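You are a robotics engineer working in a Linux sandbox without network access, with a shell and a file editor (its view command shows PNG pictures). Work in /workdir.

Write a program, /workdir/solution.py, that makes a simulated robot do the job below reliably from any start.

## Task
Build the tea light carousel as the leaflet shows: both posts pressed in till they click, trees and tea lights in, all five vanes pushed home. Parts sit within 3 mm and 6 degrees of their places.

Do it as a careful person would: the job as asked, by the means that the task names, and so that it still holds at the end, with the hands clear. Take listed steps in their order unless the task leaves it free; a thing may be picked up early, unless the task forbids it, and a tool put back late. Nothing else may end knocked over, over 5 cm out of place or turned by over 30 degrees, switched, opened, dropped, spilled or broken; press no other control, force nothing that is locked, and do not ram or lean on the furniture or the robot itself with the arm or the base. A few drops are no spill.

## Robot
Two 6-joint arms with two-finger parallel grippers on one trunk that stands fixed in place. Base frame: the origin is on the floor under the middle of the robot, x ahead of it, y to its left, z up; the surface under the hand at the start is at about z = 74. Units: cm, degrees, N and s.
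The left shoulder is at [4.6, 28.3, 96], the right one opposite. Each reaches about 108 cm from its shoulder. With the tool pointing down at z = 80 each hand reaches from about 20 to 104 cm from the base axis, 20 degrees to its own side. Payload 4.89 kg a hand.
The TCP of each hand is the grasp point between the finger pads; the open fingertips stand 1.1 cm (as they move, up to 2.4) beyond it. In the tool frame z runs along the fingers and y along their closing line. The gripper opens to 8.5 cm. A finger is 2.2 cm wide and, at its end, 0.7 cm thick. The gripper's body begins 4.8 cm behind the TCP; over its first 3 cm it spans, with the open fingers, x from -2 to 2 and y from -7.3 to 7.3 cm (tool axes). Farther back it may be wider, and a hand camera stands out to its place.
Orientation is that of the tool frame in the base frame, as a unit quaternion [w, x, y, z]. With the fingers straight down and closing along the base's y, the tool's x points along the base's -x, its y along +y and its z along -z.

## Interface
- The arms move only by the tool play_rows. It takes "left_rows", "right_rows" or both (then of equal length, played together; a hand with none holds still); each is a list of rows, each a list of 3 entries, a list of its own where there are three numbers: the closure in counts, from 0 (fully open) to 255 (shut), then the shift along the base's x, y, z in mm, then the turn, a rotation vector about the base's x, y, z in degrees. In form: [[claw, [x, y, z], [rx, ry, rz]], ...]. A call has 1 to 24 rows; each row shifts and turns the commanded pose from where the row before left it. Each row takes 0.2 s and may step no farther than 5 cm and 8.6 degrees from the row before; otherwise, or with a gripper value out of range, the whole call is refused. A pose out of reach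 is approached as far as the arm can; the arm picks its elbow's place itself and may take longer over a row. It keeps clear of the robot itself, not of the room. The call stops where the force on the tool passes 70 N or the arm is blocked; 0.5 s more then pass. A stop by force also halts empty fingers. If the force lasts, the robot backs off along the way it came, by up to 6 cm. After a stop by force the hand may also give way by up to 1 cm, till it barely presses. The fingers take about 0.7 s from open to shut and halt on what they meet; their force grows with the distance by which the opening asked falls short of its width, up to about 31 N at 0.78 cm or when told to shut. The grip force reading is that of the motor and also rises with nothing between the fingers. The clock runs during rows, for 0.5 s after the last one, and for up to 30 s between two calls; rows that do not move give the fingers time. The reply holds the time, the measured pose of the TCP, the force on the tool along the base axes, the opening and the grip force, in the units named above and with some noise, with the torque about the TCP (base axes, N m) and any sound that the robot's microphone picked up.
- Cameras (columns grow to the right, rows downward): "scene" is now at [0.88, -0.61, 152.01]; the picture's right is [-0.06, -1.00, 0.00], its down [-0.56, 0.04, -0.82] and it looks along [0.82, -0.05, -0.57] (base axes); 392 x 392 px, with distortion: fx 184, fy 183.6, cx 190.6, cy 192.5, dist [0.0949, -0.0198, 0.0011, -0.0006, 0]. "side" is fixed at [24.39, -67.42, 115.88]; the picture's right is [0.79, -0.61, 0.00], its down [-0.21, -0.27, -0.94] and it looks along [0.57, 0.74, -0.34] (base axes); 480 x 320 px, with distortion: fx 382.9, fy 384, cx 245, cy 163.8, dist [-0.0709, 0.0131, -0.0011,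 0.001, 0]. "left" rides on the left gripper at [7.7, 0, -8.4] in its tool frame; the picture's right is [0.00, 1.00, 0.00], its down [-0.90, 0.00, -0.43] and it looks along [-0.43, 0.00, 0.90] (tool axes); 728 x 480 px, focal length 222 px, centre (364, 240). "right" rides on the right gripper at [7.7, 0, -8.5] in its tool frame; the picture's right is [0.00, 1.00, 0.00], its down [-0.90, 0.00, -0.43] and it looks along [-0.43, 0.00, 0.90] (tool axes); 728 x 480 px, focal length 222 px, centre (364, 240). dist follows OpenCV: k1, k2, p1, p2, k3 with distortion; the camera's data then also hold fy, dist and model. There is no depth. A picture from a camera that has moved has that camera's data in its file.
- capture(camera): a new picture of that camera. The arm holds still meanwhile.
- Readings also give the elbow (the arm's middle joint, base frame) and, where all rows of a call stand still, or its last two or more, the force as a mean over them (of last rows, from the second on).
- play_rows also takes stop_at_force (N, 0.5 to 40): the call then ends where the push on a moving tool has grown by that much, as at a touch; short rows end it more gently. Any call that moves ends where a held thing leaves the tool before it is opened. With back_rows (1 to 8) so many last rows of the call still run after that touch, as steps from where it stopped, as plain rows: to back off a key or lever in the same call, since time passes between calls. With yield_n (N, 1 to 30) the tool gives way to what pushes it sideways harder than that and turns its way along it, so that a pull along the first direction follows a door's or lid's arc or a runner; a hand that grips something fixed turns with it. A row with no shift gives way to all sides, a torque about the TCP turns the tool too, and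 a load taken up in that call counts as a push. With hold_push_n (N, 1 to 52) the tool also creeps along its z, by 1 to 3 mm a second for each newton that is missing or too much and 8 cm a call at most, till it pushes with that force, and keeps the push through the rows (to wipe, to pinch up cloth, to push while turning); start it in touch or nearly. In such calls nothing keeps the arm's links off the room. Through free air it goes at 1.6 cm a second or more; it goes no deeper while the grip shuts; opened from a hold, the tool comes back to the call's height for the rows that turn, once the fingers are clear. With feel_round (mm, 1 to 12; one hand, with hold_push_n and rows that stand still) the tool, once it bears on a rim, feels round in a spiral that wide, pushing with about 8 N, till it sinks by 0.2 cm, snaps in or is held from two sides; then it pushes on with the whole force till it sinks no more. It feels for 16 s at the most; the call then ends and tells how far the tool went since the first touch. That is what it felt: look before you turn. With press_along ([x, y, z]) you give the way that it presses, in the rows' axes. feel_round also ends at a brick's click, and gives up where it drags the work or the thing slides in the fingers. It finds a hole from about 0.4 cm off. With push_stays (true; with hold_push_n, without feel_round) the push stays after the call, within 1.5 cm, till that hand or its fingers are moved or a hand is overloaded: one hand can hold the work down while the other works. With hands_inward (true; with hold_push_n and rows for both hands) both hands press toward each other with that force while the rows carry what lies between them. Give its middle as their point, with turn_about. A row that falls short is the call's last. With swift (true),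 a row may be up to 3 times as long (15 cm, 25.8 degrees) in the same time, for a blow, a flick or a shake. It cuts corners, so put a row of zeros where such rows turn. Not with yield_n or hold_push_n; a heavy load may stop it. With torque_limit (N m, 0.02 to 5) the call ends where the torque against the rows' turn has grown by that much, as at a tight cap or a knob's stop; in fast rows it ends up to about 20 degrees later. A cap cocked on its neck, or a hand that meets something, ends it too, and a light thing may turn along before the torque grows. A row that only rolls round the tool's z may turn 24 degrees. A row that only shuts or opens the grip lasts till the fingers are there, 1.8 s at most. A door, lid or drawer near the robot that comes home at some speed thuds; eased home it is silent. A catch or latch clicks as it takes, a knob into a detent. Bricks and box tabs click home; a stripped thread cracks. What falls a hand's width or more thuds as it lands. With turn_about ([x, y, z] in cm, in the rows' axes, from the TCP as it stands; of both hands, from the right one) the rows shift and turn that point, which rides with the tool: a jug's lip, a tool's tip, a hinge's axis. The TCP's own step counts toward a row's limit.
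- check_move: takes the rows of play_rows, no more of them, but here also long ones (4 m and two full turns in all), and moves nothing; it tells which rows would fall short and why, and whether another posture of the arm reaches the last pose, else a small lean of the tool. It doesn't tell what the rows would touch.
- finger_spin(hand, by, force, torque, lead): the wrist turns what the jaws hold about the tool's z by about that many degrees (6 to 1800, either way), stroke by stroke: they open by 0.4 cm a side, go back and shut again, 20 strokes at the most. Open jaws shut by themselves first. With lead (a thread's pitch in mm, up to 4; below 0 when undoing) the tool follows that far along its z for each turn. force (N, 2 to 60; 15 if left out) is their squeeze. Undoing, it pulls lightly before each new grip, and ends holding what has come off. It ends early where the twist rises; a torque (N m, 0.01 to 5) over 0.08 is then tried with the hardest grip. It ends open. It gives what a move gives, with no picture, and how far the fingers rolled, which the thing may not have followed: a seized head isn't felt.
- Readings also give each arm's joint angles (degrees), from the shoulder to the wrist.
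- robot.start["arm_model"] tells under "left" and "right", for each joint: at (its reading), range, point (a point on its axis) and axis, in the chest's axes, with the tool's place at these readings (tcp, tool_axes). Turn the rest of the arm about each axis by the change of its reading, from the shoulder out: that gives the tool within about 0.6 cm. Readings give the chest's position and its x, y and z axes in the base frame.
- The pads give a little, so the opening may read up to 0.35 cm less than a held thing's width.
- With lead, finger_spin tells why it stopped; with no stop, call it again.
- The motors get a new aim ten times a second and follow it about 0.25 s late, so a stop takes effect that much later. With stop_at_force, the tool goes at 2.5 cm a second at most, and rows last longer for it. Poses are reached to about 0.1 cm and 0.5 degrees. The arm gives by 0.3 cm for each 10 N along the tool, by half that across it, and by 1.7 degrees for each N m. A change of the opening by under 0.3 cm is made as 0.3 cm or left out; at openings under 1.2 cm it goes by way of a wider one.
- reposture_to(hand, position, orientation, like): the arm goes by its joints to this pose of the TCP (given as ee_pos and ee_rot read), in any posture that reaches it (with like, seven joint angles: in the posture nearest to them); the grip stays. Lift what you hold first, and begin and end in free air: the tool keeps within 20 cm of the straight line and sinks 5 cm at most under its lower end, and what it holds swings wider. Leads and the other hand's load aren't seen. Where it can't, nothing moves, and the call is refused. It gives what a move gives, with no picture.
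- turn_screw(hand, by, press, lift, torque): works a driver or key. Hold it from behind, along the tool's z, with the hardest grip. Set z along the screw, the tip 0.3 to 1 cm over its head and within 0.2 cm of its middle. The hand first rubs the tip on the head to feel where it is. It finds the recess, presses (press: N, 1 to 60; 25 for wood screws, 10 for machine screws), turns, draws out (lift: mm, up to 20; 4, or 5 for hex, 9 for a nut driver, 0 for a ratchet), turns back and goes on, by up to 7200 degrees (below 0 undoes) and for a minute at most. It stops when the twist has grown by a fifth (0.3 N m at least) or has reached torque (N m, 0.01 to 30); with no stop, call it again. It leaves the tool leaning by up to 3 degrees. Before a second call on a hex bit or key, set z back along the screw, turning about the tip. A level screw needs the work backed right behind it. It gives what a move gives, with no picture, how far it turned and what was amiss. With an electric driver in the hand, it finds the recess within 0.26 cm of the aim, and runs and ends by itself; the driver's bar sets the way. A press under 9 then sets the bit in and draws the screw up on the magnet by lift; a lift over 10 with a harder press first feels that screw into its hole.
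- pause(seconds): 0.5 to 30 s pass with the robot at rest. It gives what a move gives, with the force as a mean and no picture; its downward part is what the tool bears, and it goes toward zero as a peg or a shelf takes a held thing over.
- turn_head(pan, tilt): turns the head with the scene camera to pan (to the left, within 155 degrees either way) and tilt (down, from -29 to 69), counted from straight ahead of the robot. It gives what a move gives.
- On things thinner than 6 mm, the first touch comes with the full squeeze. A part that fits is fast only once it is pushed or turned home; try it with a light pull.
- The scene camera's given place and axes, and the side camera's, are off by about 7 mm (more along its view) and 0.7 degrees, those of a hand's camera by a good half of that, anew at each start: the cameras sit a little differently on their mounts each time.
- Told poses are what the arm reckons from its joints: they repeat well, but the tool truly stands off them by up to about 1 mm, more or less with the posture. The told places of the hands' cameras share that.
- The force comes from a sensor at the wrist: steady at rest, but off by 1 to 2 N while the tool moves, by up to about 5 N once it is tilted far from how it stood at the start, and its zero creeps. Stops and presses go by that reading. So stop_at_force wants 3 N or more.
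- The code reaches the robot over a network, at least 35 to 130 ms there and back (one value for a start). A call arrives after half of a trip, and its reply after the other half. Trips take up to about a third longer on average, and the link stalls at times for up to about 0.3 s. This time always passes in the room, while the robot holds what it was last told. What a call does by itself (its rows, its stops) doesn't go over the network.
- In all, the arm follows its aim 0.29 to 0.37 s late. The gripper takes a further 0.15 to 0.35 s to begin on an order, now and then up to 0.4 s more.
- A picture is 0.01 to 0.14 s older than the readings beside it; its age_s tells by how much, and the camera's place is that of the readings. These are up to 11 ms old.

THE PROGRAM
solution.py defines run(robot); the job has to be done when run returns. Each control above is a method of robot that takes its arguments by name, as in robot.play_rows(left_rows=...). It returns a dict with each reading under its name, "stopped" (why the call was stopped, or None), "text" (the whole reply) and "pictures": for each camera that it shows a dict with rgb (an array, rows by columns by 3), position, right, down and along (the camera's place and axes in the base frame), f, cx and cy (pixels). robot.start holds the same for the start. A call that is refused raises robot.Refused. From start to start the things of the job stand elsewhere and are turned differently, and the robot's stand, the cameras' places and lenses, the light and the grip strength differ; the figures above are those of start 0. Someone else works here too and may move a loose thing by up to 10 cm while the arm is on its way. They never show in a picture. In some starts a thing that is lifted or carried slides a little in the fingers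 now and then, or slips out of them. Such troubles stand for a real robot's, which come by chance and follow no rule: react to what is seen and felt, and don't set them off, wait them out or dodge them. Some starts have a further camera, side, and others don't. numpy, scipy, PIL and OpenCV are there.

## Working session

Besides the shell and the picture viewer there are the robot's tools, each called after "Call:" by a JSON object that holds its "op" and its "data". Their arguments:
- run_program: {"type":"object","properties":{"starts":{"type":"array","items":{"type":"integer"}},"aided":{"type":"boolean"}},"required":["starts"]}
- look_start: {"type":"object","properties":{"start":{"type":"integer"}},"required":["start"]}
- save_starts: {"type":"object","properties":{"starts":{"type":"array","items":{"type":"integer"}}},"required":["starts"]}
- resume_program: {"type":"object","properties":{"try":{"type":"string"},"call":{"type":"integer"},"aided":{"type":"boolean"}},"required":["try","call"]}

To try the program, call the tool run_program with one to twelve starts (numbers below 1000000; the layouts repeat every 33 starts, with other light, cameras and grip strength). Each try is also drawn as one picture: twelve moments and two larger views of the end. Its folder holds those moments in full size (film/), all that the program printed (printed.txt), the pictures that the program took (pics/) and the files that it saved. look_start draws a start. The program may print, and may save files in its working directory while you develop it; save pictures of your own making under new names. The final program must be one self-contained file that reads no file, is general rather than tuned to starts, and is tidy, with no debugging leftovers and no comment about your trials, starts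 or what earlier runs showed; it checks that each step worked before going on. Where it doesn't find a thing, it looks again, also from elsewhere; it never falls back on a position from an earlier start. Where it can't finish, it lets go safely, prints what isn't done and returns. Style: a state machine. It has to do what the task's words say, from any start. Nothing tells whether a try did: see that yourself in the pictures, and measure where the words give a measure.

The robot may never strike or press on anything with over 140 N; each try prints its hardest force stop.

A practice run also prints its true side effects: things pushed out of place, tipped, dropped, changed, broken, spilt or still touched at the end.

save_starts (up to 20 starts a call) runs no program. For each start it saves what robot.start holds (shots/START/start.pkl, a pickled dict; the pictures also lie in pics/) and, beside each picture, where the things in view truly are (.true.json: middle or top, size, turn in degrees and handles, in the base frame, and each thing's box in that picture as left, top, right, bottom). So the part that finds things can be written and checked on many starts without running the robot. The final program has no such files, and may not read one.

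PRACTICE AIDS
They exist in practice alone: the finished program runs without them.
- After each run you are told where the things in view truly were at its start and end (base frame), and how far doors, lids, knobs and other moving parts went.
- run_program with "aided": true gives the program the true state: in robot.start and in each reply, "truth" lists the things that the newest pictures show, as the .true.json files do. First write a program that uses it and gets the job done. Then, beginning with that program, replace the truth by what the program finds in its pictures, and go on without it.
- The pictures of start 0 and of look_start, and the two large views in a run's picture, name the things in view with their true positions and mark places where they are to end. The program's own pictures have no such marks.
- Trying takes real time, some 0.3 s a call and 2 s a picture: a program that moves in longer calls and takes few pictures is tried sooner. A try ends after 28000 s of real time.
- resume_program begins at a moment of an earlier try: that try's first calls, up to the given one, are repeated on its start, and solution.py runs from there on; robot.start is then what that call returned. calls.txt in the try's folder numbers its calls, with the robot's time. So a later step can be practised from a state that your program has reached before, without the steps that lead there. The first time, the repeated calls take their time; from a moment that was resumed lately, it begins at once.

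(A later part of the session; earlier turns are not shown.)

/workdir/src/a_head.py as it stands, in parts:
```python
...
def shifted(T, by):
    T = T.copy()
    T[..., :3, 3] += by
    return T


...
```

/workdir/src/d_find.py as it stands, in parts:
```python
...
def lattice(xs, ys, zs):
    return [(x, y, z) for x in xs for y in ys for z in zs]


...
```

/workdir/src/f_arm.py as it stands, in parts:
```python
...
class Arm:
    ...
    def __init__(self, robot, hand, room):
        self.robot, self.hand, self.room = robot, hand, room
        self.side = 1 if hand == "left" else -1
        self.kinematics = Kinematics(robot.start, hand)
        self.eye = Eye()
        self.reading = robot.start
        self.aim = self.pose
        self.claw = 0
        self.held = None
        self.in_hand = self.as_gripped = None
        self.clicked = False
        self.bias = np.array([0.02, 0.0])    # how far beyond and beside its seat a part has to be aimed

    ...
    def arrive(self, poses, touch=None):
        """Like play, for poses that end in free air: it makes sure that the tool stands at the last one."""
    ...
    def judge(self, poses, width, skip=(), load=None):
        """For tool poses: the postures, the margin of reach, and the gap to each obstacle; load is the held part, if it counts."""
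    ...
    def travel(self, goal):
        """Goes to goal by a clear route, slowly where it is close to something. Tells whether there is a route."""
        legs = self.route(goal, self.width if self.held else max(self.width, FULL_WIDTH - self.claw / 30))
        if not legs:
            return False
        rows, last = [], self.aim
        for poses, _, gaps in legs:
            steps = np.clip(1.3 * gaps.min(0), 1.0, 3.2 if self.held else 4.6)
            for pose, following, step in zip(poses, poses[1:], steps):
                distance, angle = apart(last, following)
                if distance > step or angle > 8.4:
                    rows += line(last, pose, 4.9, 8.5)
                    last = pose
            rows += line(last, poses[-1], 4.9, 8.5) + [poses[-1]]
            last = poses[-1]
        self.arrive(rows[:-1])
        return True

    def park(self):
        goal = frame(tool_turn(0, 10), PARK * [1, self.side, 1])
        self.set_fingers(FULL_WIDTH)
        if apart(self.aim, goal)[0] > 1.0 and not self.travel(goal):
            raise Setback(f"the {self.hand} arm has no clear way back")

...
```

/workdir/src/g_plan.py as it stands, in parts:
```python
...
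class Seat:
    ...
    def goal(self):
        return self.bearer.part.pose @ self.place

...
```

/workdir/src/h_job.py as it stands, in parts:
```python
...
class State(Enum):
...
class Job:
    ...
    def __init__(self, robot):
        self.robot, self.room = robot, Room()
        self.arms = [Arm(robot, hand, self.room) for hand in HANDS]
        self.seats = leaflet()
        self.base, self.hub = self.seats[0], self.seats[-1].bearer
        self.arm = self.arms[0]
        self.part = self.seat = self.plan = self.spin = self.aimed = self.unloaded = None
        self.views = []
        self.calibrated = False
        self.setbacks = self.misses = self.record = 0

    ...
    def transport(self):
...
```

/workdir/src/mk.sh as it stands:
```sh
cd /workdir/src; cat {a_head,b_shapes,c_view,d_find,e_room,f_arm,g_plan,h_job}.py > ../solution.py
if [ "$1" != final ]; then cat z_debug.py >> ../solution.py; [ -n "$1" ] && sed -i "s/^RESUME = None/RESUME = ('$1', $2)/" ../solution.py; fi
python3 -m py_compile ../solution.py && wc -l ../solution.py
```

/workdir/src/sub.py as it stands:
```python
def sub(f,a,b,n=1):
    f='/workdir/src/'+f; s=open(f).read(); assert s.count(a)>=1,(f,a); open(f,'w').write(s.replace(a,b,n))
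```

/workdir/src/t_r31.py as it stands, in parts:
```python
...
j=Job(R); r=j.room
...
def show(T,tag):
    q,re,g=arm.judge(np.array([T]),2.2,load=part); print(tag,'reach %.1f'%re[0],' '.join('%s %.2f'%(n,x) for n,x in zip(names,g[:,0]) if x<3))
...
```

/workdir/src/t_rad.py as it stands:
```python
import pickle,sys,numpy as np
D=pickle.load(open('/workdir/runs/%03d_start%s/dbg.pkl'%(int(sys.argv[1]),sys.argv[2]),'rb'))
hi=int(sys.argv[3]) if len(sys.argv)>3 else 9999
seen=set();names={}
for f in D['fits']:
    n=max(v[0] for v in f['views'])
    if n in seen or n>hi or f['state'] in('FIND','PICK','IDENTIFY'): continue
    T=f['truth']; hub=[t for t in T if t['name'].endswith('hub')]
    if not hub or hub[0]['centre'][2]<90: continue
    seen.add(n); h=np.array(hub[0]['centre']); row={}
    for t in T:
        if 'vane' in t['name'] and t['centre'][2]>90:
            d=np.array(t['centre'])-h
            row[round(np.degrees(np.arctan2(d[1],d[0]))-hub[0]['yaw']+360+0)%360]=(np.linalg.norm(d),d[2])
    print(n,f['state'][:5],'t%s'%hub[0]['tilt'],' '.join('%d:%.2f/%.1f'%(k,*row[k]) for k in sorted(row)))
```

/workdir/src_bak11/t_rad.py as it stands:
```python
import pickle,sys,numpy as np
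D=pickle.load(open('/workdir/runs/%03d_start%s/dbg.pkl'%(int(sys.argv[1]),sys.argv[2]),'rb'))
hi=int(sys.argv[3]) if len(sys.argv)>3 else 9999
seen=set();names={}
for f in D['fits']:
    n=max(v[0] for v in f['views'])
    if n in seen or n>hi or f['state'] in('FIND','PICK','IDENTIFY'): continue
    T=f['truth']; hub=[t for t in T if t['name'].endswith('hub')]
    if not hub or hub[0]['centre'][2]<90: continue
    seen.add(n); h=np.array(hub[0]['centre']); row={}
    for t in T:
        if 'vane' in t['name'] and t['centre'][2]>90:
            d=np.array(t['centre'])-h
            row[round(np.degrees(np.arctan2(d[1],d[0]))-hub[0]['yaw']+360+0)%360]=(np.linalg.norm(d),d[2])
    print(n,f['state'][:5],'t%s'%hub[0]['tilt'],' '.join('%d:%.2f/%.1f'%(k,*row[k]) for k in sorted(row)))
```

```bash
cd /workdir/src; grep -n -A7 "^def shifted\|^def lattice" a_head.py; cat > /tmp/ed.py <<'EOF'
from sub import sub
sub('f_arm.py', '''        if not legs:
            return False
''', '''        self.cornered = not legs
        if not legs:
            return False
''')
sub('f_arm.py', '''        self.clicked = False
        self.bias''', '''        self.clicked = self.cornered = False
        self.bias''')
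sub('f_arm.py', '''    def park(self):''', '''    def edge_out(self):
        """Works the hand out of a tight spot, step by step toward more room, reach and height; tells whether it moved."""
        poses, steps = [self.aim], lattice(*[(0.0, -1.0, 1.0)] * 3)
        for _ in range(20):
            tries = np.array([shifted(poses[-1], step) for step in steps])
            _, reach, gaps = self.judge(tries, self.width, load=self.held)
            ease = np.minimum(gaps.min(0), 2.5) + 0.4 * np.minimum(reach, 5.0) + 0.15 * np.minimum(tries[:, 2, 3] - self.room.mat, 22.0)
            if not ease.argmax():
                break
            poses.append(tries[ease.argmax()])
        self.arrive(poses)
        self.cornered = False
        return len(poses) > 1

    def park(self):''')
sub('h_job.py', '''        arm = self.arm
        if not self.calibrated:
            return State.FIND_BOARD if''', '''        arm = self.arm
        if arm.cornered and arm.edge_out() and arm.held:
            return State.TRANSPORT
        if not self.calibrated:
            return State.FIND_BOARD if''')
EOF
PYTHONPATH=. python3 /tmp/ed.py; bash mk.sh; cat >> t_r31.py <<'EOF'
def arr(poses,touch=None):
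    print(np.array(poses)[:,:3,3]); arm.aim=poses[-1]; show(arm.aim,'end'); return True
arm.arrive=arr; arm.reading=dict(arm.reading,left_width=2.2)
import time; t=time.time(); print(arm.edge_out(),time.time()-t)
arm.arrive=lambda p,touch=None: print('route',np.array(p)[::3,:3,3])
j.seat=j.seats[2] if j.seats[2].goal[1,3]>0 else j.seats[3]; print(j.transport(),time.time()-t)
EOF
python3 t_r31.py | tail -42
```

```text
48:def shifted(T, by):
49-    T = T.copy()
50-    T[..., :3, 3] += by
51-    return T
52-
53-
54-def apart(A, B):
55-    """Distance and angle between two poses."""
2552 ../solution.py
[ inf 1.92 0.89 1.51  inf  inf  inf  inf  inf  inf  inf  inf  inf  inf  inf  inf  inf 2.25 1.15 0.68 0.67 0.67 1.02 1.73  inf  inf  inf  inf  inf  inf]
base [83.97 -0.09 76.3 ]
turntable [83.96 -0.06 78.53]
bridge [64.75 -4.07 75.32]
hub [ 78.35 -16.6   75.81]
vane [ 78.67 -24.59  75.79]
vane [ 78.65 -31.61  75.75]
vane [ 89.58 -31.62  75.85]
vane [ 89.61 -24.62  75.81]
vane [ 89.64 -17.62  75.79]
tree [77.66 28.12 77.4 ]
light [ 64.58 -31.09  75.87]
light [ 89.63 -36.68  75.95]
post [90.45 18.87 81.69]
post [90.45 32.86 81.74]
spindle [90.46 25.85 82.31]
tree [94.35 33.89 79.97]
[[94.43 34.45 80.88]
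 [95.43 35.45 81.88]
 [95.43 36.45 82.88]
 [94.43 37.45 83.88]
 [94.43 37.45 84.88]
 [94.43 37.45 85.88]
 [94.43 37.45 86.88]
 [94.43 37.45 87.88]
 [94.43 37.45 88.88]
 [93.43 37.45 89.88]
 [92.43 37.45 90.88]
 [91.43 37.45 91.88]
 [90.43 36.45 92.88]
 [89.43 35.45 93.88]
 [88.43 35.45 94.88]
 [88.43 35.45 95.88]
 [87.43 35.45 96.88]]
end reach 5.8 
True 0.40842556953430176
route [[87.11 32.71 95.83]
 [86.24 25.38 93.03]
 [85.27 17.14 89.87]
 [84.62 11.65 87.77]
 [83.86  5.24 85.32]]
State.ALIGN 0.5745007991790771
```

```bash
cd /workdir/src; cat t_ins.py; for s in 31 100 122 36 121 110; do echo S$s; python3 t_ins.py 59 $s turntable | cut -c1-190; done
```

```text
import re,sys,numpy as np
def nums(s): return np.array([float(x) for x in re.findall(r'-?\d+\.?\d*',s)])
kind=sys.argv[3]; L=open('/workdir/runs/%03d_start%s/log.txt'%(int(sys.argv[1]),sys.argv[2])).read().split('\n')
cur=None;st=None;rows=[]
for l in L:
    m=re.match(r'\s+plan (\w+) (\w+) ',l)
    if m:
        cur=m[2]
        if cur==kind: print('PLAN',m[1])
    if cur!=kind: continue
    m=re.match(r'#(\d+) (\w+)',l)
    if m:
        if st=='INSERT' and rows:
            P=np.array([r[0] for r in rows]); d=(P-tg)@way; i=d.argmin(); off=P[i]-tg
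            side=np.cross([0,0,1],way) if abs(way[2])<0.5 else np.array([0,1,0])
            print('  #%s %s | %s | depth %.2f off z%.2f s%.2f %s F%s -> %s'%(n,est,bear,-d[i],(off-way*d[i])[2],off@side,(off-way*d[i]).round(2) if abs(way[2])>0.5 else '',(rows[i][1]-rows[0][1]).round(1),m[2]))
        st=m[2]; n=m[1]; rows=[]
    m=re.search(r'f\d+ (fit|best) (\S+) v\S+ s(\S+) \[(.*?)\] t(\S+) y(\S+) d.*true \[(.*?)\] t(\S+)',l)
    if m and st=='ALIGN':
        s='s%s e%s t%s/%s'%(m[3],(nums(m[4])-nums(m[7])).round(2),m[5],m[8])
        if m[1]=='fit': est=s; bear=''
        else: bear=s
    m=re.match(r'\s+target \[(.*?)\] way \[(.*?)\]',l)
    if m: tg,way=nums(m[1]),nums(m[2])
    m=re.match(r'\s+#\d+ [lr] \d+ \[(.*?)\] \[(.*?)\]',l)
    if m and st=='INSERT': rows.append((nums(m[1]),nums(m[2])))
S31
PLAN left
  #104 s0.66 e[ 0.04 -0.04 -0.12] t0.3/0 | s0.85 e[ 0.06 -0.09 -0.11] t0.1/0 | depth 0.04 off z0.00 s0.08 [0.07 0.08 0.  ] F[-0.3  0.8  0.3] -> ALIGN
  #110 s0.65 e[ 0.06 -0.07 -0.09] t0.3/0 | s0.83 e[ 0.08 -0.09 -0.11] t0.1/0 | depth -0.06 off z0.00 s0.11 [0.1  0.11 0.  ] F[-0.2 -0.4  0.8] -> ALIGN
  #116 s0.65 e[ 0.16 -0.06 -0.14] t0.3/0 | s0.86 e[ 0.08 -0.1  -0.11] t0.1/0 | depth -0.10 off z0.00 s-0.09 [-0.09 -0.09  0.  ] F[0.1 0.  1.1] -> ALIGN
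  #122 s0.66 e[ 0.1  -0.07 -0.09] t0.3/0 | s0.84 e[ 0.06 -0.11 -0.11] t0.0/0 | depth -0.10 off z0.00 s0.14 [0.25 0.14 0.  ] F[-0.1 -0.3  1.1] -> ALIGN
  #128 s0.65 e[ 0.1  -0.01 -0.05] t0.3/0 | s0.84 e[ 0.07 -0.08 -0.1 ] t0.0/0 | depth 0.80 off z0.00 s0.11 [0.03 0.11 0.  ] F[-0.3 -0.3  1.5] -> RELEASE
S100
PLAN left
  #80 s0.69 e[ 0.04  0.02 -0.06] t0.1/0 | s0.88 e[ 0.02 -0.04 -0.08] t0.1/0 | depth -0.09 off z0.00 s0.03 [0.03 0.03 0.  ] F[0.1 0.2 0.5] -> ALIGN
  #86 s0.69 e[ 0.07  0.   -0.09] t0.1/0 | s0.88 e[ 0.01 -0.04 -0.09] t0.1/0 | depth 0.07 off z0.00 s-0.08 [ 0.08 -0.08  0.  ] F[-1.6 -0.5 -0.2] -> ALIGN
  #93 s0.69 e[ 0.03 -0.03 -0.09] t0.0/0 | s0.88 e[ 0.05 -0.05 -0.09] t0.0/0 | depth -0.05 off z0.00 s0.02 [-0.09  0.02  0.  ] F[-0.2 -0.1  1.1] -> ALIGN
  #99 s0.69 e[ 0.03 -0.03 -0.06] t0.0/0 | s0.88 e[ 0.05 -0.03 -0.09] t0.0/0 | depth -0.07 off z0.00 s-0.14 [ 0.32 -0.14  0.  ] F[ 0.4 -0.1  0.9] -> ALIGN
  #105 s0.69 e[ 0.03 -0.06  0.  ] t0.1/0 | s0.88 e[ 0.04 -0.04 -0.09] t0.0/0 | depth -0.08 off z0.00 s0.08 [0.14 0.08 0.  ] F[0.4 0.1 1. ] -> ALIGN
  #111 s0.68 e[ 0.05 -0.06 -0.07] t0.5/0 | s0.88 e[ 0.04 -0.04 -0.09] t0.0/0 | depth 0.85 off z0.00 s-0.07 [ 0.02 -0.07  0.  ] F[-0.1 -0.1  1.6] -> RELEASE
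S122
PLAN left
  #80 s0.68 e[ 0.02 -0.05 -0.11] t0.6/3 | s0.88 e[ 0.03 -0.08 -0.09] t0.0/0 | depth 0.08 off z0.00 s0.02 [-0.06  0.02  0.  ] F[-0.8 -0.2  0.4] -> ALIGN
  #86 s0.70 e[-0.05 -0.07 -0.07] t0.2/3 | s0.89 e[ 0.02 -0.08 -0.09] t0.0/0 | depth -0.07 off z0.00 s-0.06 [ 0.17 -0.06  0.  ] F[0.2 0.  1.1] -> ALIGN
  #92 s0.70 e[-0.05 -0.05 -0.03] t0.2/3 | s0.89 e[ 0.01 -0.08 -0.09] t0.0/0 | depth 0.83 off z0.00 s0.03 [-0.05  0.03  0.  ] F[ 0.5 -0.3  1.1] -> RELEASE
S36
PLAN left
  #81 s0.67 e[ 0.06 -0.01  0.12] t0.3/0 | s0.82 e[ 0.02 -0.06  0.08] t0.1/0 | depth 0.85 off z0.00 s-0.02 [ 0.01 -0.02  0.  ] F[ 1.1 -0.1  1.2] -> RELEASE
S121
PLAN left
  #81 s0.73 e[ 0.11  0.01 -0.23] t0.0/0 | s0.88 e[ 0.04  0.   -0.2 ] t0.0/0 | depth 0.85 off z0.00 s-0.05 [ 0.04 -0.05  0.  ] F[-0.3  0.9  0.5] -> RELEASE
S110
PLAN left
  #80 s0.75 e[ 0.   -0.03 -0.05] t0.1/0 | s0.82 e[-0.02 -0.01 -0.11] t0.0/0 | depth 0.80 off z0.00 s0.00 [0.03 0.   0.  ] F[-0.  -0.8  1. ] -> RELEASE
```

```bash
cd /workdir/src; python3 t_tab.py 59 36 100 121 122 110 | cut -c1-170; grep -n "SETBACK" /workdir/runs/059_start36/log.txt; grep -B12 "SETBACK" /workdir/runs/059_start36/log.txt | cut -c1-200
```

```text
START 36
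  #451 v0.80 t30.1/28 dy0 h0.50 t0.4/0 dy0 | n13 press1 max1.4 | 1st d1.42 z0.08 s0.00 | end d1.42 z0.08 s0.00 F(1.4 0.6 0.3) TURN
  #496 v0.69 t33.3/32 dy0 h0.61 t3.9/4 dy1 | n6 press1 max1.3 | 1st d0.48 z0.09 s-0.04 | end d0.48 z0.09 s-0.04 F(1.3 -0.6 0.6) WITH
  #511 v0.68 t33.6/32 dy0 h0.65 t3.4/4 dy1 | n15 press1 max1.4 | 1st d1.64 z-0.00 s-0.03 | end d1.64 z-0.00 s-0.03 F(1.4 0.1 0.2) TURN
  #561 v0.66 t34.9/34 dy0 h0.59 t5.6/5 dy1 | n14 press1 max1.4 | 1st d1.46 z0.04 s-0.02 | end d1.46 z0.04 s-0.02 F(1.4 0.4 -0.2) TURN
  #608 v0.73 t32.5/33 dy0 h0.58 t5.4/6 dy0 | n12 press0 max1.2 | 1st d1.27 z0.08 s-0.05 | end d1.27 z0.08 s-0.05 F(1.2 0.6 -0.2) TURN
  #653 v0.72 t30.2/29 dy0 h0.58 t4.3/5 dy1 | n9 press1 max2.4 | 1st d1.81 z-0.14 s0.03 | end d1.81 z-0.14 s0.03 F(2.4 0.1 1.0) TURN
START 100
  #433 v0.82 t29.8/30 dy0 h0.64 t0.1/0 dy0 | n18 press1 max1.8 | 1st d1.91 z0.00 s0.05 | end d1.91 z0.00 s0.05 F(1.8 -0.3 -0.3) TURN
  #483 v0.79 t33.6/34 dy0 h0.78 t3.9/4 dy0 | n19 press2 max3.1 | 1st d1.87 z-0.06 s-0.03 | end d1.88 z-0.04 s-0.02 F(3.1 0.3 0.6) TURN
  #535 v0.78 t34.6/35 dy1 h0.73 t4.2/4 dy0 | n18 press1 max2.4 | 1st d1.87 z0.06 s-0.06 | end d1.87 z0.06 s-0.06 F(2.4 0.0 0.9) TURN
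  #586 v0.79 t30.4/29 dy0 h0.73 t5.1/5 dy0 | n3 press1 max1.3 | 1st d0.07 z0.05 s0.04 | end d0.07 z0.05 s0.04 F(1.3 -0.4 -0.3) WITH
  #598 v0.79 t30.3/29 dy0 h0.72 t5.0/5 dy0 | n17 press1 max2.2 | 1st d1.76 z0.03 s-0.06 | end d1.76 z0.03 s-0.06 F(2.2 0.5 -0.1) TURN
  #653 v0.79 t29.1/28 dy0 h0.66 t5.2/5 dy0 | n8 press1 max2.2 | 1st d1.66 z-0.10 s-0.20 | end d1.66 z-0.10 s-0.20 F(2.2 0.6 0.1) TURN
START 121
  #386 v0.81 t30.5/31 dy0 h0.62 t0.5/0 dy1 | n16 press1 max2.4 | 1st d1.78 z0.08 s0.06 | end d1.78 z0.08 s0.06 F(2.4 -0.1 0.2) TURN
  #434 v0.79 t34.3/35 dy0 h0.72 t4.3/4 dy0 | n19 press2 max1.9 | 1st d1.75 z0.01 s-0.06 | end d1.84 z0.06 s-0.01 F(1.8 0.6 0.3) TURN
  #489 v0.76 t34.1/35 dy1 h0.73 t4.2/5 dy0 | n16 press1 max1.3 | 1st d1.71 z0.11 s-0.03 | end d1.71 z0.11 s-0.03 F(1.3 0.4 -0.8) TURN
  #538 v0.81 t29.5/30 dy0 h0.65 t5.0/5 dy1 | n17 press1 max2.8 | 1st d1.78 z0.03 s-0.11 | end d1.78 z0.03 s-0.11 F(2.8 -0.0 0.3) TURN
  #591 v0.81 t29.9/29 dy0 h0.61 t4.9/5 dy0 | n8 press1 max1.3 | 1st d1.65 z-0.04 s-0.08 | end d1.65 z-0.04 s-0.08 F(1.3 0.1 -0.1) TURN
START 122
  #400 v0.80 t30.4/30 dy0 h0.59 t0.5/0 dy0 | n17 press1 max2.2 | 1st d1.81 z0.04 s-0.02 | end d1.81 z0.04 s-0.02 F(2.2 -0.6 0.3) TURN
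  #449 v0.76 t34.4/34 dy0 h0.65 t4.6/4 dy1 | n16 press1 max1.4 | 1st d1.76 z-0.02 s0.05 | end d1.76 z-0.02 s0.05 F(1.4 0.3 0.5) TURN
  #498 v0.74 t34.3/34 dy0 h0.70 t5.0/5 dy1 | n11 press1 max1.3 | 1st d1.14 z0.08 s-0.06 | end d1.14 z0.08 s-0.06 F(1.3 0.4 -0.4) TURN
  #542 v0.79 t32.0/31 dy0 h0.66 t5.5/6 dy1 | n15 press1 max2.4 | 1st d1.58 z0.04 s-0.07 | end d1.58 z0.04 s-0.07 F(2.4 0.7 0.3) TURN
  #590 v0.63 t29.9/29 dy0 h0.57 t5.7/6 dy0 | n8 press1 max1.8 | 1st d1.77 z-0.09 s-0.12 | end d1.77 z-0.09 s-0.12 F(1.8 0.3 0.7) TURN
START 110
  #433 v0.77 t30.6/31 dy0 h0.49 t0.6/0 dy0 | n17 press1 max1.6 | 1st d1.75 z0.06 s0.09 | end d1.75 z0.06 s0.09 F(1.6 -0.3 0.1) TURN
  #481 v0.71 t33.8/32 dy1 h0.70 t4.1/4 dy0 | n7 press1 max2.2 | 1st d0.54 z0.06 s0.01 | end d0.54 z0.06 s0.01 F(2.2 -0.3 0.4) WITH
  #497 v0.71 t33.7/32 dy1 h0.72 t3.8/4 dy0 | n18 press2 max3.0 | 1st d1.72 z0.04 s-0.01 | end d1.72 z0.05 s-0.01 F(3.0 0.6 0.6) TURN
  #549 v0.69 t34.2/33 dy0 h0.70 t4.8/5 dy0 | n18 press1 max2.2 | 1st d1.90 z0.14 s-0.05 | end d1.90 z0.14 s-0.05 F(2.2 -0.1 -0.2) TURN
  #599 v0.69 t31.8/30 dy0 h0.77 t5.3/5 dy0 | n5 press1 max2.3 | 1st d0.33 z-0.06 s-0.04 | end d0.33 z-0.06 s-0.04 F(2.3 -0.2 -0.2) WITH
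  #613 v0.68 t32.6/31 dy0 h0.74 t5.1/5 dy0 | n4 press1 max1.4 | 1st d0.16 z0.01 s-0.06 | end d0.16 z0.01 s-0.06 F(1.4 0.1 -0.4) WITH
  #626 v0.67 t33.3/32 dy0 h0.69 t5.2/6 dy0 | n20 press5 max2.1 | 1st d0.24 z0.40 s-0.02 | end d1.52 z0.08 s-0.08 F(1.3 -0.1 0.2) TURN
  #683 v0.73 t29.8/29 dy0 h0.63 t3.1/4 dy0 | n9 press1 max1.9 | 1st d1.80 z-0.06 s-0.19 | end d1.80 z-0.06 s-0.19 F(1.9 -0.0 0.7) TURN
74:  !!! SETBACK in RELEASE 1
277:  !!! SETBACK in PICK 1
#95 PICK sim240 real593
   f40 fit tree v[97] s0.78 [89.84 36.34 75.01] t98.8 y109 d[0.06 0.01 0.06] r0.8 true [89.7 36.3 74.9] t99 y-172.0
   f41 fit tree v[93, 95, 97] s0.79 [89.8  36.34 74.94] t99.1 y108 d[ 0.02  0.01 -0.01] r0.5 true [89.7 36.3 74.9] t99 y-172.0
   f42 fit tree v[102] s0.76 [89.88 36.36 77.56] t99.0 y108 d[ 0.04  0.03 -0.  ] r0.4 true [89.8 36.3 77.5] t99 y-173.0
#102 TRANSPORT sim256 real623
#106 ALIGN sim270 real653
   f43 fit tree v[108] s0.77 [ 72.4  -22.07  76.83] t99.1 y179 d[-0.06  0.04  0.02] r0.3 true [ 72.5 -22.   76.9] t100 y-87.0
   target [ 73.48 -22.03  77.67] way [0. 0. 1.]
#108 INSERT sim272 real656
    #109 l 5 [73.43, -22.06, 77.87] [-0.11, -0.42, 1.36] w 2.16  
    #110 l 10 [73.44, -22.07, 77.63] [0.0, -1.2, 2.7] w 2.16 stopped in row 6 (left hand): the force on the tool changed  
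#110 RELEASE sim275 real665
  !!! SETBACK in RELEASE 1
--
   f113 fit bridge v[324, 326] s0.74 [88.85 -5.02 88.31] t0.5 y90 d[-0.   -0.02 -0.  ] r0.5 true [88.9 -5.1 88.4] t0 y-90.0
   f114 settle bridge v[324, 326] s0.74 [88.85 -5.02 88.31] t0.5 y90 d[-0.   -0.02 -0.  ] r0.5 true [88.9 -5.1 88.4] t0 y-90.0
#326 CHOOSE sim700 real1538
   plan left spindle [95.47 20.89 82.38] -> [88.84 -5.   78.62] cost 0.1 pitch 55
#327 AIM sim707 real1548
   f115 best base+3 v[329, 331] s0.77 [88.91 -5.05 76.49] t0.1 y-0 d[ 0.07 -0.06  0.18] r0.2 true [88.9 -5.  76.4] t0 y-90.0
#331 FIND sim716 real1566
   f116 settle spindle v[334, 336] s0.60 [95.44 20.51 81.89] t7.4 y0 d[-0.03 -0.38 -0.5 ] r7.4 true [95.1 21.9 82.4] t8 y-103.0
#336 PICK sim725 real1580
   f117 fit spindle v[338] s0.37 [95.46 20.71 82.31] t7.8 y0 d[ 0.04  0.15 -0.01] r0.4 true [95.1 21.9 82.4] t8 y-103.0
   f118 fit spindle v[334, 336, 338] s0.49 [95.44 20.64 82.1 ] t7.5 y0 d[ 0.02  0.08 -0.23] r0.2 true [95.1 21.9 82.4] t8 y-103.0
    #339 l 11 [93.5, 21.74, 88.41] [-4.1, -0.9, 5.1] w 2.08 stopped in row 11 (left hand): the force on the tool changed 
  !!! SETBACK in PICK 1
```

Call:
{"op": "run_program", "data": {"starts": [64,132,137,141,142,151], "aided": true}}

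```text
start 64: the program ran to its end; ended at 1523 s after 754 calls; force stops 0; side effects: none; picture: runs/060_start64/film.png
truly, at the start (base frame, cm): carousel turntable middle [82.4, 16.1, 76.5], turned -166.0 degrees; wooden tree middle [94.3, 34.0, 77.5], turned 166.0 degrees; beeswax tea light middle [64.6, -31.0, 75.7], turned -115.0 degrees; wooden tree middle [77.6, 28.3, 77.5], turned -40.0 degrees; beeswax tea light middle [89.7, -36.6, 75.7], turned 98.0 degrees; carousel bridge middle [64.7, -4.0, 75.4], turned 86.0 degrees; carousel spindle middle [90.4, 26.0, 82.4], turned -90.0 degrees; carousel hub middle [78.4, -16.5, 75.9], turned -90.0 degrees; carousel vane middle [89.7, -17.5, 75.7], turned 0.0 degrees; carousel vane middle [89.7, -24.5, 75.7], turned 0.0 degrees; carousel vane middle [89.7, -31.5, 75.7], turned 0.0 degrees; carousel vane middle [78.7, -24.5, 75.7], turned 0.0 degrees; carousel vane middle [78.7, -31.5, 75.7], turned 0.0 degrees; carousel post middle [90.4, 33.0, 81.7], turned -90.0 degrees; carousel post middle [90.4, 19.0, 81.7], turned -90.0 degrees; carousel base middle [83.9, 0.0, 76.4], turned -90.0 degrees
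truly, at the end (base frame, cm): carousel turntable middle [83.9, 0.0, 78.6], turned -84.0 degrees; wooden tree middle [83.6, 2.8, 80.5], turned 161.0 degrees; beeswax tea light middle [90.8, 0.0, 77.7], turned -89.0 degrees; wooden tree middle [84.2, -2.9, 80.5], turned -87.0 degrees; beeswax tea light middle [77.0, 0.0, 77.7], turned 144.0 degrees; carousel bridge middle [83.8, -0.1, 88.4], turned 90.0 degrees; carousel spindle middle [83.8, -0.1, 86.2], turned -110.0 degrees; carousel hub middle [83.6, -0.3, 93.4], turned 55.0 degrees; carousel vane middle [88.8, -1.9, 93.3], turned -19.0 degrees; carousel vane middle [80.5, 4.2, 93.2], turned 125.0 degrees; carousel vane middle [83.6, -5.7, 93.1], turned -91.0 degrees; carousel vane middle [78.4, -1.9, 93.0], turned -163.0 degrees; carousel vane middle [86.8, 4.1, 93.4], turned 53.0 degrees; carousel post middle [83.9, -7.2, 82.4], turned -114.0 degrees; carousel post middle [83.9, 7.2, 82.4], turned -102.0 degrees
FIND: the tree is not where it was
miss tree; miss light; miss light; miss light; miss light; miss light; miss bridge; miss bridge; miss vane; miss vane; the carousel is built
calls 754 sim 1523 real 3687

start 132: the program ran to its end; ended at 1224 s after 600 calls; force stops 0; side effects: none; picture: runs/060_start132/film.png
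truly, at the start (base frame, cm): carousel turntable middle [73.7, 25.9, 76.5], turned 100.0 degrees; wooden tree middle [78.0, 34.0, 77.5], turned 178.0 degrees; beeswax tea light middle [68.4, -19.0, 75.7], turned -90.0 degrees; wooden tree middle [82.0, 16.9, 77.5], turned 5.0 degrees; beeswax tea light middle [75.2, -38.1, 75.4], turned 61.0 degrees; carousel bridge middle [64.9, -6.7, 75.4], turned -107.0 degrees; carousel spindle middle [90.4, 26.0, 82.4], turned -90.0 degrees; carousel hub middle [79.6, -14.5, 75.9], turned -176.0 degrees; carousel vane middle [89.7, -17.5, 75.7], turned 0.0 degrees; carousel vane middle [89.7, -24.5, 75.7], turned 0.0 degrees; carousel vane middle [89.7, -31.5, 75.7], turned 0.0 degrees; carousel vane middle [78.7, -24.5, 75.7], turned 0.0 degrees; carousel vane middle [78.7, -31.5, 75.7], turned 0.0 degrees; carousel post middle [90.4, 33.0, 81.7], turned -90.0 degrees; carousel post middle [90.4, 19.0, 81.7], turned -90.0 degrees; carousel project board middle [80.4, 0.0, 75.1], turned -90.0 degrees
truly, at the end (base frame, cm): carousel turntable middle [83.9, 0.0, 78.6], turned 91.0 degrees; wooden tree middle [84.0, -2.9, 80.5], turned 151.0 degrees; beeswax tea light middle [90.8, 0.0, 77.7], turned -78.0 degrees; wooden tree middle [83.9, 2.9, 80.5], turned -12.0 degrees; beeswax tea light middle [76.9, -0.1, 77.7], turned 101.0 degrees; carousel bridge middle [83.9, 0.1, 88.4], turned -90.0 degrees; carousel spindle middle [83.9, 0.0, 86.2], turned -113.0 degrees; carousel hub middle [83.8, -0.1, 93.4], turned 54.0 degrees; carousel vane middle [83.7, -5.4, 93.2], turned -92.0 degrees; carousel vane middle [88.9, -1.7, 93.3], turned -18.0 degrees; carousel vane middle [80.8, 4.4, 93.2], turned 124.0 degrees; carousel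 vane middle [87.2, 4.3, 93.2], turned 52.0 degrees; carousel vane middle [78.6, -1.6, 93.1], turned -164.0 degrees; carousel post middle [83.9, -7.2, 82.4], turned -114.0 degrees; carousel post middle [83.9, 7.2, 82.4], turned -102.0 degrees
the carousel is built
calls 600 sim 1224 real 2869

start 137: the program ran to its end; ended at 1444 s after 695 calls; force stops 0; side effects: none; picture: runs/060_start137/film.png
truly, at the start (base frame, cm): carousel turntable middle [79.6, 6.3, 76.5], turned 13.0 degrees; wooden tree middle [86.1, 25.3, 77.5], turned -5.0 degrees; beeswax tea light middle [71.3, -24.8, 75.7], turned -137.0 degrees; wooden tree middle [73.6, 17.7, 77.5], turned 24.0 degrees; beeswax tea light middle [80.2, -48.8, 75.2], turned -159.0 degrees; carousel bridge middle [67.0, -6.5, 75.4], turned 80.0 degrees; carousel spindle middle [90.4, 16.0, 82.4], turned -90.0 degrees; carousel hub middle [79.7, -24.5, 75.9], turned -32.0 degrees; carousel vane middle [89.7, -27.5, 75.7], turned 0.0 degrees; carousel vane middle [89.7, -34.5, 75.7], turned 0.0 degrees; carousel vane middle [89.7, -41.5, 75.7], turned 0.0 degrees; carousel vane middle [78.7, -34.5, 75.7], turned 0.0 degrees; carousel vane middle [78.7, -41.5, 75.7], turned 0.0 degrees; carousel post middle [90.4, 23.0, 81.7], turned -90.0 degrees; carousel post middle [90.4, 9.0, 81.7], turned -90.0 degrees; carousel project board middle [80.4, -10.0, 75.1], turned -90.0 degrees
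truly, at the end (base frame, cm): carousel turntable middle [83.9, -10.0, 78.6], turned 94.0 degrees; wooden tree middle [84.1, -12.8, 80.5], turned -32.0 degrees; beeswax tea light middle [77.1, -10.0, 77.7], turned -125.0 degrees; wooden tree middle [83.7, -7.1, 80.5], turned 4.0 degrees; beeswax tea light middle [90.8, -10.0, 77.7], turned -120.0 degrees; carousel bridge middle [83.9, -10.0, 88.4], turned 90.0 degrees; carousel spindle middle [83.8, -10.1, 86.2], turned -116.0 degrees; carousel hub middle [83.8, -10.3, 93.4], turned 128.0 degrees; carousel vane middle [86.9, -5.9, 93.3], turned 54.0 degrees; carousel vane middle [88.9, -11.9, 93.2], turned -18.0 degrees; carousel vane middle [78.6, -12.0, 93.1], turned -162.0 degrees; carousel vane middle [83.8, -15.7, 93.1], turned -90.0 degrees; carousel vane middle [80.6, -5.9, 93.3], turned 126.0 degrees; carousel post middle [83.9, -17.2, 82.4], turned -114.0 degrees; carousel post middle [83.9, -2.8, 82.4], turned -101.0 degrees
miss light; miss post; miss vane; miss vane; the carousel is built
calls 695 sim 1444 real 3508

start 141: the program ran to its end; ended at 1557 s after 771 calls; force stops 0; side effects: none; picture: runs/060_start141/film.png
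truly, at the start (base frame, cm): carousel turntable middle [77.4, 18.5, 76.7], turned 92.0 degrees; wooden tree middle [76.1, 35.1, 77.5], turned 109.0 degrees; beeswax tea light middle [62.6, -25.4, 75.4], turned 62.0 degrees; wooden tree middle [76.6, 27.0, 77.5], turned -123.0 degrees; beeswax tea light middle [91.0, -38.1, 75.4], turned 148.0 degrees; carousel bridge middle [65.5, 11.1, 75.4], turned 89.0 degrees; carousel spindle middle [90.4, 26.0, 82.4], turned -90.0 degrees; carousel hub middle [79.3, -14.8, 75.9], turned 39.0 degrees; carousel vane middle [89.7, -17.5, 75.7], turned 0.0 degrees; carousel vane middle [89.7, -24.5, 75.7], turned 0.0 degrees; carousel vane middle [89.7, -31.5, 75.7], turned 0.0 degrees; carousel vane middle [78.7, -24.5, 75.7], turned 0.0 degrees; carousel vane middle [78.7, -31.5, 75.7], turned 0.0 degrees; carousel post middle [90.4, 33.0, 81.7], turned -90.0 degrees; carousel post middle [90.4, 19.0, 81.7], turned -90.0 degrees; carousel project board middle [80.4, 0.0, 75.1], turned -90.0 degrees
truly, at the end (base frame, cm): carousel turntable middle [83.9, 0.0, 78.6], turned 94.0 degrees; wooden tree middle [83.7, 2.9, 80.5], turned 83.0 degrees; beeswax tea light middle [77.0, -0.1, 77.7], turned 74.0 degrees; wooden tree middle [84.1, -2.9, 80.5], turned -146.0 degrees; beeswax tea light middle [90.8, 0.0, 77.7], turned -166.0 degrees; carousel bridge middle [83.9, -0.1, 88.4], turned 90.0 degrees; carousel spindle middle [83.8, -0.1, 86.2], turned -99.0 degrees; carousel hub middle [83.8, -0.3, 93.4], turned -163.0 degrees; carousel vane middle [83.6, -5.7, 93.1], turned -93.0 degrees; carousel vane middle [78.5, -1.8, 93.1], turned -165.0 degrees; carousel vane middle [88.8, -2.1, 93.2], turned -21.0 degrees; carousel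 vane middle [87.0, 4.0, 93.4], turned 53.0 degrees; carousel vane middle [80.7, 4.2, 93.3], turned 123.0 degrees; carousel post middle [83.9, -7.2, 82.4], turned -114.0 degrees; carousel post middle [83.9, 7.2, 82.4], turned -102.0 degrees
miss light; TRANSPORT: the bridge slipped out of the fingers
PICK: the bridge slipped out of the fingers
miss vane; miss vane; the carousel is built
calls 771 sim 1557 real 3639

start 142: the program ran to its end; ended at 1177 s after 607 calls; force stops 0; side effects: none; picture: runs/060_start142/film.png
truly, at the start (base frame, cm): carousel turntable middle [86.4, 7.2, 76.5], turned -33.0 degrees; wooden tree middle [78.9, 26.3, 77.5], turned 28.0 degrees; beeswax tea light middle [70.6, -28.5, 75.7], turned -63.0 degrees; wooden tree middle [77.9, 17.2, 77.5], turned 69.0 degrees; beeswax tea light middle [71.2, -44.2, 75.7], turned 155.0 degrees; carousel bridge middle [72.9, -10.0, 75.4], turned -90.0 degrees; carousel spindle middle [95.4, 16.0, 82.4], turned -90.0 degrees; carousel hub middle [80.5, -23.5, 75.9], turned 173.0 degrees; carousel vane middle [94.7, -27.5, 75.7], turned 0.0 degrees; carousel vane middle [94.7, -34.5, 75.7], turned 0.0 degrees; carousel vane middle [94.7, -41.5, 75.7], turned 0.0 degrees; carousel vane middle [83.7, -34.5, 75.7], turned 0.0 degrees; carousel vane middle [83.7, -41.5, 75.7], turned 0.0 degrees; carousel post middle [95.4, 23.0, 81.7], turned -90.0 degrees; carousel post middle [95.4, 9.0, 81.7], turned -90.0 degrees
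truly, at the end (base frame, cm): carousel turntable middle [88.9, -10.0, 78.6], turned -89.0 degrees; wooden tree middle [88.9, -12.9, 80.5], turned 2.0 degrees; beeswax tea light middle [81.9, -10.0, 77.7], turned -51.0 degrees; wooden tree middle [88.9, -7.1, 80.5], turned 65.0 degrees; beeswax tea light middle [95.7, -10.0, 77.7], turned 179.0 degrees; carousel bridge middle [88.8, -10.0, 88.4], turned -90.0 degrees; carousel spindle middle [88.9, -10.0, 86.2], turned -114.0 degrees; carousel hub middle [88.8, -10.0, 93.4], turned -18.0 degrees; carousel vane middle [94.0, -11.7, 93.3], turned -18.0 degrees; carousel vane middle [83.7, -11.6, 93.2], turned -164.0 degrees; carousel vane middle [88.8, -15.4, 93.2], turned -92.0 degrees; carousel vane middle [92.2, -5.7, 93.2], turned 52.0 degrees; carousel vane middle [85.7, -5.5, 93.1], turned 124.0 degrees; carousel post middle [88.9, -17.2, 82.4], turned -113.0 degrees; carousel post middle [88.9, -2.8, 82.4], turned -102.0 degrees
the carousel is built
calls 607 sim 1177 real 2856

start 151: the program ran to its end; ended at 1292 s after 656 calls; force stops 0; side effects: none; picture: runs/060_start151/film.png
truly, at the start (base frame, cm): carousel turntable middle [74.4, 24.0, 76.8], turned -90.0 degrees; wooden tree middle [76.5, 39.5, 77.5], turned -144.0 degrees; beeswax tea light middle [62.2, -2.5, 75.3], turned 150.0 degrees; wooden tree middle [78.3, 31.6, 77.5], turned -154.0 degrees; beeswax tea light middle [65.6, -22.8, 75.7], turned -90.0 degrees; carousel bridge middle [67.9, 5.0, 75.4], turned -90.0 degrees; carousel spindle middle [90.4, 31.0, 82.4], turned -90.0 degrees; carousel hub middle [74.3, -12.2, 75.9], turned 151.0 degrees; carousel vane middle [89.7, -12.5, 75.7], turned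 0.0 degrees; carousel vane middle [89.7, -19.5, 75.7], turned 0.0 degrees; carousel vane middle [89.7, -26.5, 75.7], turned 0.0 degrees; carousel vane middle [78.7, -19.5, 75.7], turned 0.0 degrees; carousel vane middle [78.7, -26.5, 75.7], turned 0.0 degrees; carousel post middle [90.4, 38.0, 81.7], turned -90.0 degrees; carousel post middle [90.4, 24.0, 81.7], turned -90.0 degrees
truly, at the end (base frame, cm): carousel turntable middle [84.0, 5.0, 78.6], turned -86.0 degrees; wooden tree middle [83.8, 7.9, 80.5], turned -169.0 degrees; beeswax tea light middle [90.8, 5.0, 77.7], turned 163.0 degrees; wooden tree middle [84.1, 2.1, 80.5], turned 155.0 degrees; beeswax tea light middle [77.0, 4.9, 77.7], turned -78.0 degrees; carousel bridge middle [83.9, 5.0, 88.4], turned -90.0 degrees; carousel spindle middle [84.0, 5.0, 86.2], turned -115.0 degrees; carousel hub middle [83.9, 5.0, 93.4], turned -18.0 degrees; carousel vane middle [89.0, 3.3, 93.3], turned -17.0 degrees; carousel vane middle [83.8, -0.4, 93.2], turned -92.0 degrees; carousel vane middle [78.7, 3.4, 93.2], turned -164.0 degrees; carousel vane middle [80.8, 9.4, 93.2], turned 124.0 degrees; carousel vane middle [87.3, 9.3, 93.2], turned 52.0 degrees; carousel post middle [83.9, -2.2, 82.4], turned -115.0 degrees; carousel post middle [83.9, 12.2, 82.4], turned -102.0 degrees
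miss vane; miss vane; the carousel is built
calls 656 sim 1292 real 3112
```

```bash
cd /workdir/src; for s in 64 132 137 141 142 151; do python3 t_rad.py 60 $s | tail -1 | cut -c1-200; done; python3 t_tab.py 60 64 137 141 151 | cut -c1-170; python3 t_ins.py 60 64 light | cut -c1-190
```

```text
753 GAUGE t2 70:5.47/-0.2 142:5.46/-0.4 215:5.41/-0.3 288:5.44/-0.1 359:5.44/0.0
599 INSPE t0 70:5.41/-0.2 142:5.42/-0.3 215:5.30/-0.2 289:5.35/-0.1 358:5.56/-0.2
693 GAUGE t1 70:5.48/-0.3 142:5.41/-0.3 215:5.35/-0.2 287:5.38/-0.1 358:5.44/-0.1
769 GAUGE t1 71:5.41/-0.3 143:5.32/-0.2 216:5.36/0.0 288:5.47/-0.1 359:5.52/-0.3
606 INSPE t0 0:5.47/-0.1 70:5.49/-0.2 143:5.47/-0.3 215:5.35/-0.2 288:5.40/-0.2
655 INSPE t0 0:5.38/-0.1 70:5.49/-0.2 143:5.39/-0.2 215:5.44/-0.2 287:5.40/-0.2
START 64
  #462 v0.70 t30.5/28 dy0 h0.56 t0.6/0 dy-1 | n15 press1 max1.3 | 1st d1.53 z0.07 s-0.03 | end d1.53 z0.07 s-0.03 F(1.3 -0.1 0.5) TURN
  #508 v0.64 t33.7/32 dy1 h0.69 t4.2/4 dy-1 | n7 press1 max2.2 | 1st d0.52 z0.09 s-0.00 | end d0.52 z0.09 s-0.00 F(2.2 -0.2 0.8) WITH
  #524 v0.70 t33.2/32 dy1 h0.66 t3.5/3 dy0 | n5 press1 max1.4 | 1st d0.34 z0.08 s0.00 | end d0.34 z0.08 s0.00 F(1.4 -0.2 0.4) WITH
  #538 v0.71 t33.3/32 dy1 h0.67 t3.2/4 dy0 | n19 press3 max2.4 | 1st d0.40 z0.59 s0.01 | end d1.69 z0.47 s-0.03 F(2.3 0.2 0.3) TURN
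  #593 v0.69 t33.7/32 dy0 h0.71 t4.3/5 dy0 | n17 press1 max2.3 | 1st d1.76 z0.03 s-0.02 | end d1.76 z0.03 s-0.02 F(2.3 0.1 -0.2) TURN
  #642 v0.69 t31.8/31 dy0 h0.68 t4.9/5 dy0 | n16 press1 max2.0 | 1st d1.64 z0.02 s-0.10 | end d1.64 z0.02 s-0.10 F(2.0 0.3 0.4) TURN
  #693 v0.70 t29.8/29 dy0 h0.59 t3.9/5 dy0 | n9 press1 max2.5 | 1st d1.82 z-0.12 s-0.10 | end d1.82 z-0.12 s-0.10 F(2.5 0.3 0.3) TURN
START 137
  #386 v0.74 t30.0/29 dy0 h0.54 t0.6/0 dy1 | n16 press1 max2.4 | 1st d1.66 z0.07 s-0.05 | end d1.66 z0.07 s-0.05 F(2.4 0.4 -0.3) TURN
  #432 v0.76 t34.4/32 dy1 h0.70 t4.5/4 dy2 | n7 press1 max1.8 | 1st d0.54 z-0.05 s-0.07 | end d0.54 z-0.05 s-0.07 F(1.8 -0.4 0.4) WITH
  #448 v0.72 t33.8/32 dy0 h0.72 t3.9/4 dy0 | n5 press0 max1.2 | 1st d0.35 z-0.00 s-0.03 | end d0.35 z-0.00 s-0.03 F(1.2 -0.3 -0.5) WITH
  #462 v0.75 t33.9/32 dy1 h0.75 t3.9/4 dy0 | n17 press5 max2.1 | 1st d0.44 z0.53 s-0.02 | end d1.19 z0.21 s-0.02 F(1.6 0.1 0.5) TURN
  #514 v0.76 t34.6/34 dy0 h0.72 t5.1/5 dy0 | n16 press1 max2.1 | 1st d1.69 z-0.03 s-0.06 | end d1.69 z-0.03 s-0.06 F(2.1 0.6 0.7) TURN
  #562 v0.77 t33.0/33 dy0 h0.69 t5.2/5 dy0 | n15 press1 max2.0 | 1st d1.53 z0.02 s-0.10 | end d1.53 z0.02 s-0.10 F(2.0 0.5 -0.2) TURN
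  #610 v0.79 t29.8/29 dy0 h0.65 t4.8/5 dy0 | n7 press1 max2.0 | 1st d1.63 z-0.05 s-0.06 | end d1.63 z-0.05 s-0.06 F(2.0 -0.2 0.6) TURN
START 141
  #464 v0.73 t30.4/29 dy1 h0.42 t0.6/0 dy0 | n16 press1 max1.5 | 1st d1.63 z0.11 s-0.09 | end d1.63 z0.11 s-0.09 F(1.5 0.1 0.8) TURN
  #512 v0.68 t34.6/34 dy1 h0.62 t4.9/4 dy1 | n6 press1 max1.8 | 1st d0.48 z0.04 s0.02 | end d0.48 z0.04 s0.02 F(1.8 -0.7 0.4) WITH
  #527 v0.68 t34.0/33 dy2 h0.58 t3.9/4 dy1 | n5 press1 max1.7 | 1st d0.32 z0.06 s-0.07 | end d0.32 z0.06 s-0.07 F(1.7 -0.4 0.4) WITH
  #541 v0.68 t33.6/33 dy2 h0.55 t3.7/3 dy1 | n15 press1 max2.6 | 1st d1.59 z0.59 s-0.05 | end d1.59 z0.59 s-0.05 F(2.6 -0.2 -0.0) TURN
  #594 v0.64 t34.4/33 dy0 h0.63 t4.7/5 dy0 | n16 press1 max1.5 | 1st d1.72 z0.07 s0.04 | end d1.72 z0.07 s0.04 F(1.5 -0.1 0.3) TURN
  #643 v0.70 t32.3/34 dy1 h0.63 t5.4/6 dy1 | n14 press1 max1.8 | 1st d1.47 z-0.00 s-0.01 | end d1.47 z-0.00 s-0.01 F(1.8 0.2 0.8) TURN
  #689 v0.69 t30.0/29 dy0 h0.60 t4.5/5 dy0 | n8 press1 max2.2 | 1st d1.72 z-0.03 s-0.01 | end d1.72 z-0.03 s-0.01 F(2.2 0.4 1.0) TURN
START 151
  #376 v0.79 t29.9/29 dy1 h0.55 t0.3/0 dy0 | n18 press9 max2.8 | 1st d0.68 z0.08 s-0.02 | end d0.73 z0.18 s-0.03 F(2.5 0.0 -0.0) WITH
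  #403 v0.80 t29.4/29 dy1 h0.56 t1.3/1 dy-1 | n5 press1 max2.3 | 1st d0.33 z0.04 s0.05 | end d0.33 z0.04 s0.05 F(2.3 -0.7 0.4) WITH
  #417 v0.76 t29.6/30 dy2 h0.54 t1.5/2 dy-1 | n20 press5 max3.0 | 1st d0.28 z0.49 s0.01 | end d1.60 z0.28 s-0.03 F(2.5 -0.4 -0.5) TURN
  #474 v0.79 t33.1/32 dy0 h0.73 t3.7/4 dy0 | n17 press1 max2.2 | 1st d1.81 z0.05 s-0.07 | end d1.81 z0.05 s-0.07 F(2.2 0.5 0.2) TURN
  #524 v0.77 t33.4/34 dy0 h0.69 t3.7/5 dy1 | n17 press1 max2.4 | 1st d1.81 z0.12 s0.01 | end d1.81 z0.12 s0.01 F(2.4 0.6 0.7) TURN
  #573 v0.81 t30.4/32 dy0 h0.69 t6.2/6 dy0 | n14 press1 max1.4 | 1st d1.49 z0.14 s0.02 | end d1.49 z0.14 s0.02 F(1.4 -0.2 0.4) TURN
  #621 v0.80 t27.8/27 dy0 h0.67 t5.9/5 dy-1 | n11 press3 max1.5 | 1st d1.82 z-0.12 s-0.22 | end d1.82 z-0.06 s-0.13 F(1.3 -0.0 0.1) TURN
PLAN right
  #213 s0.81 e[-0.06  0.1   0.31] t0.2/1 |  | depth -0.08 off z0.00 s-0.02 [-0.01 -0.02  0.  ] F[-1.1 -0.2  1.6] -> ALIGN
  #219 s0.77 e[-0.19  0.12  0.27] t0.5/2 |  | depth -0.13 off z0.00 s0.01 [0.1  0.01 0.  ] F[-0.4  0.   2.3] -> ALIGN
  #225 s0.79 e[-0.07  0.13  0.33] t0.3/3 |  | depth 0.34 off z0.00 s-0.03 [-0.14 -0.03  0.  ] F[0.4 0.1 1.3] -> RELEASE
PLAN right
  #256 s0.74 e[0.18 0.08 0.19] t0.2/1 | s0.87 e[ 0.02  0.03 -0.1 ] t0.0/0 | depth -0.05 off z0.00 s0.06 [-0.03  0.06  0.  ] F[1.3 0.1 1.8] -> ALIGN
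  #263 s0.59 e[0.14 0.05 0.24] t0.1/2 | s0.88 e[-0.01  0.   -0.09] t0.1/0 | depth -0.00 off z0.00 s0.02 [0.1  0.02 0.  ] F[1.2 0.  2.1] -> ALIGN
  #270 s0.62 e[0.13 0.09 0.25] t0.1/1 | s0.88 e[ 0.    0.01 -0.1 ] t0.0/0 | depth -0.15 off z0.00 s0.00 [-0.19  0.    0.  ] F[ 0.6 -0.1  2.4] -> ALIGN
  #276 s0.59 e[0.14 0.1  0.26] t0.1/1 | s0.88 e[-0.01  0.01 -0.1 ] t0.0/0 | depth 0.43 off z0.00 s0.03 [0.22 0.03 0.  ] F[ 0.3 -0.2  1.4] -> RELEASE
```

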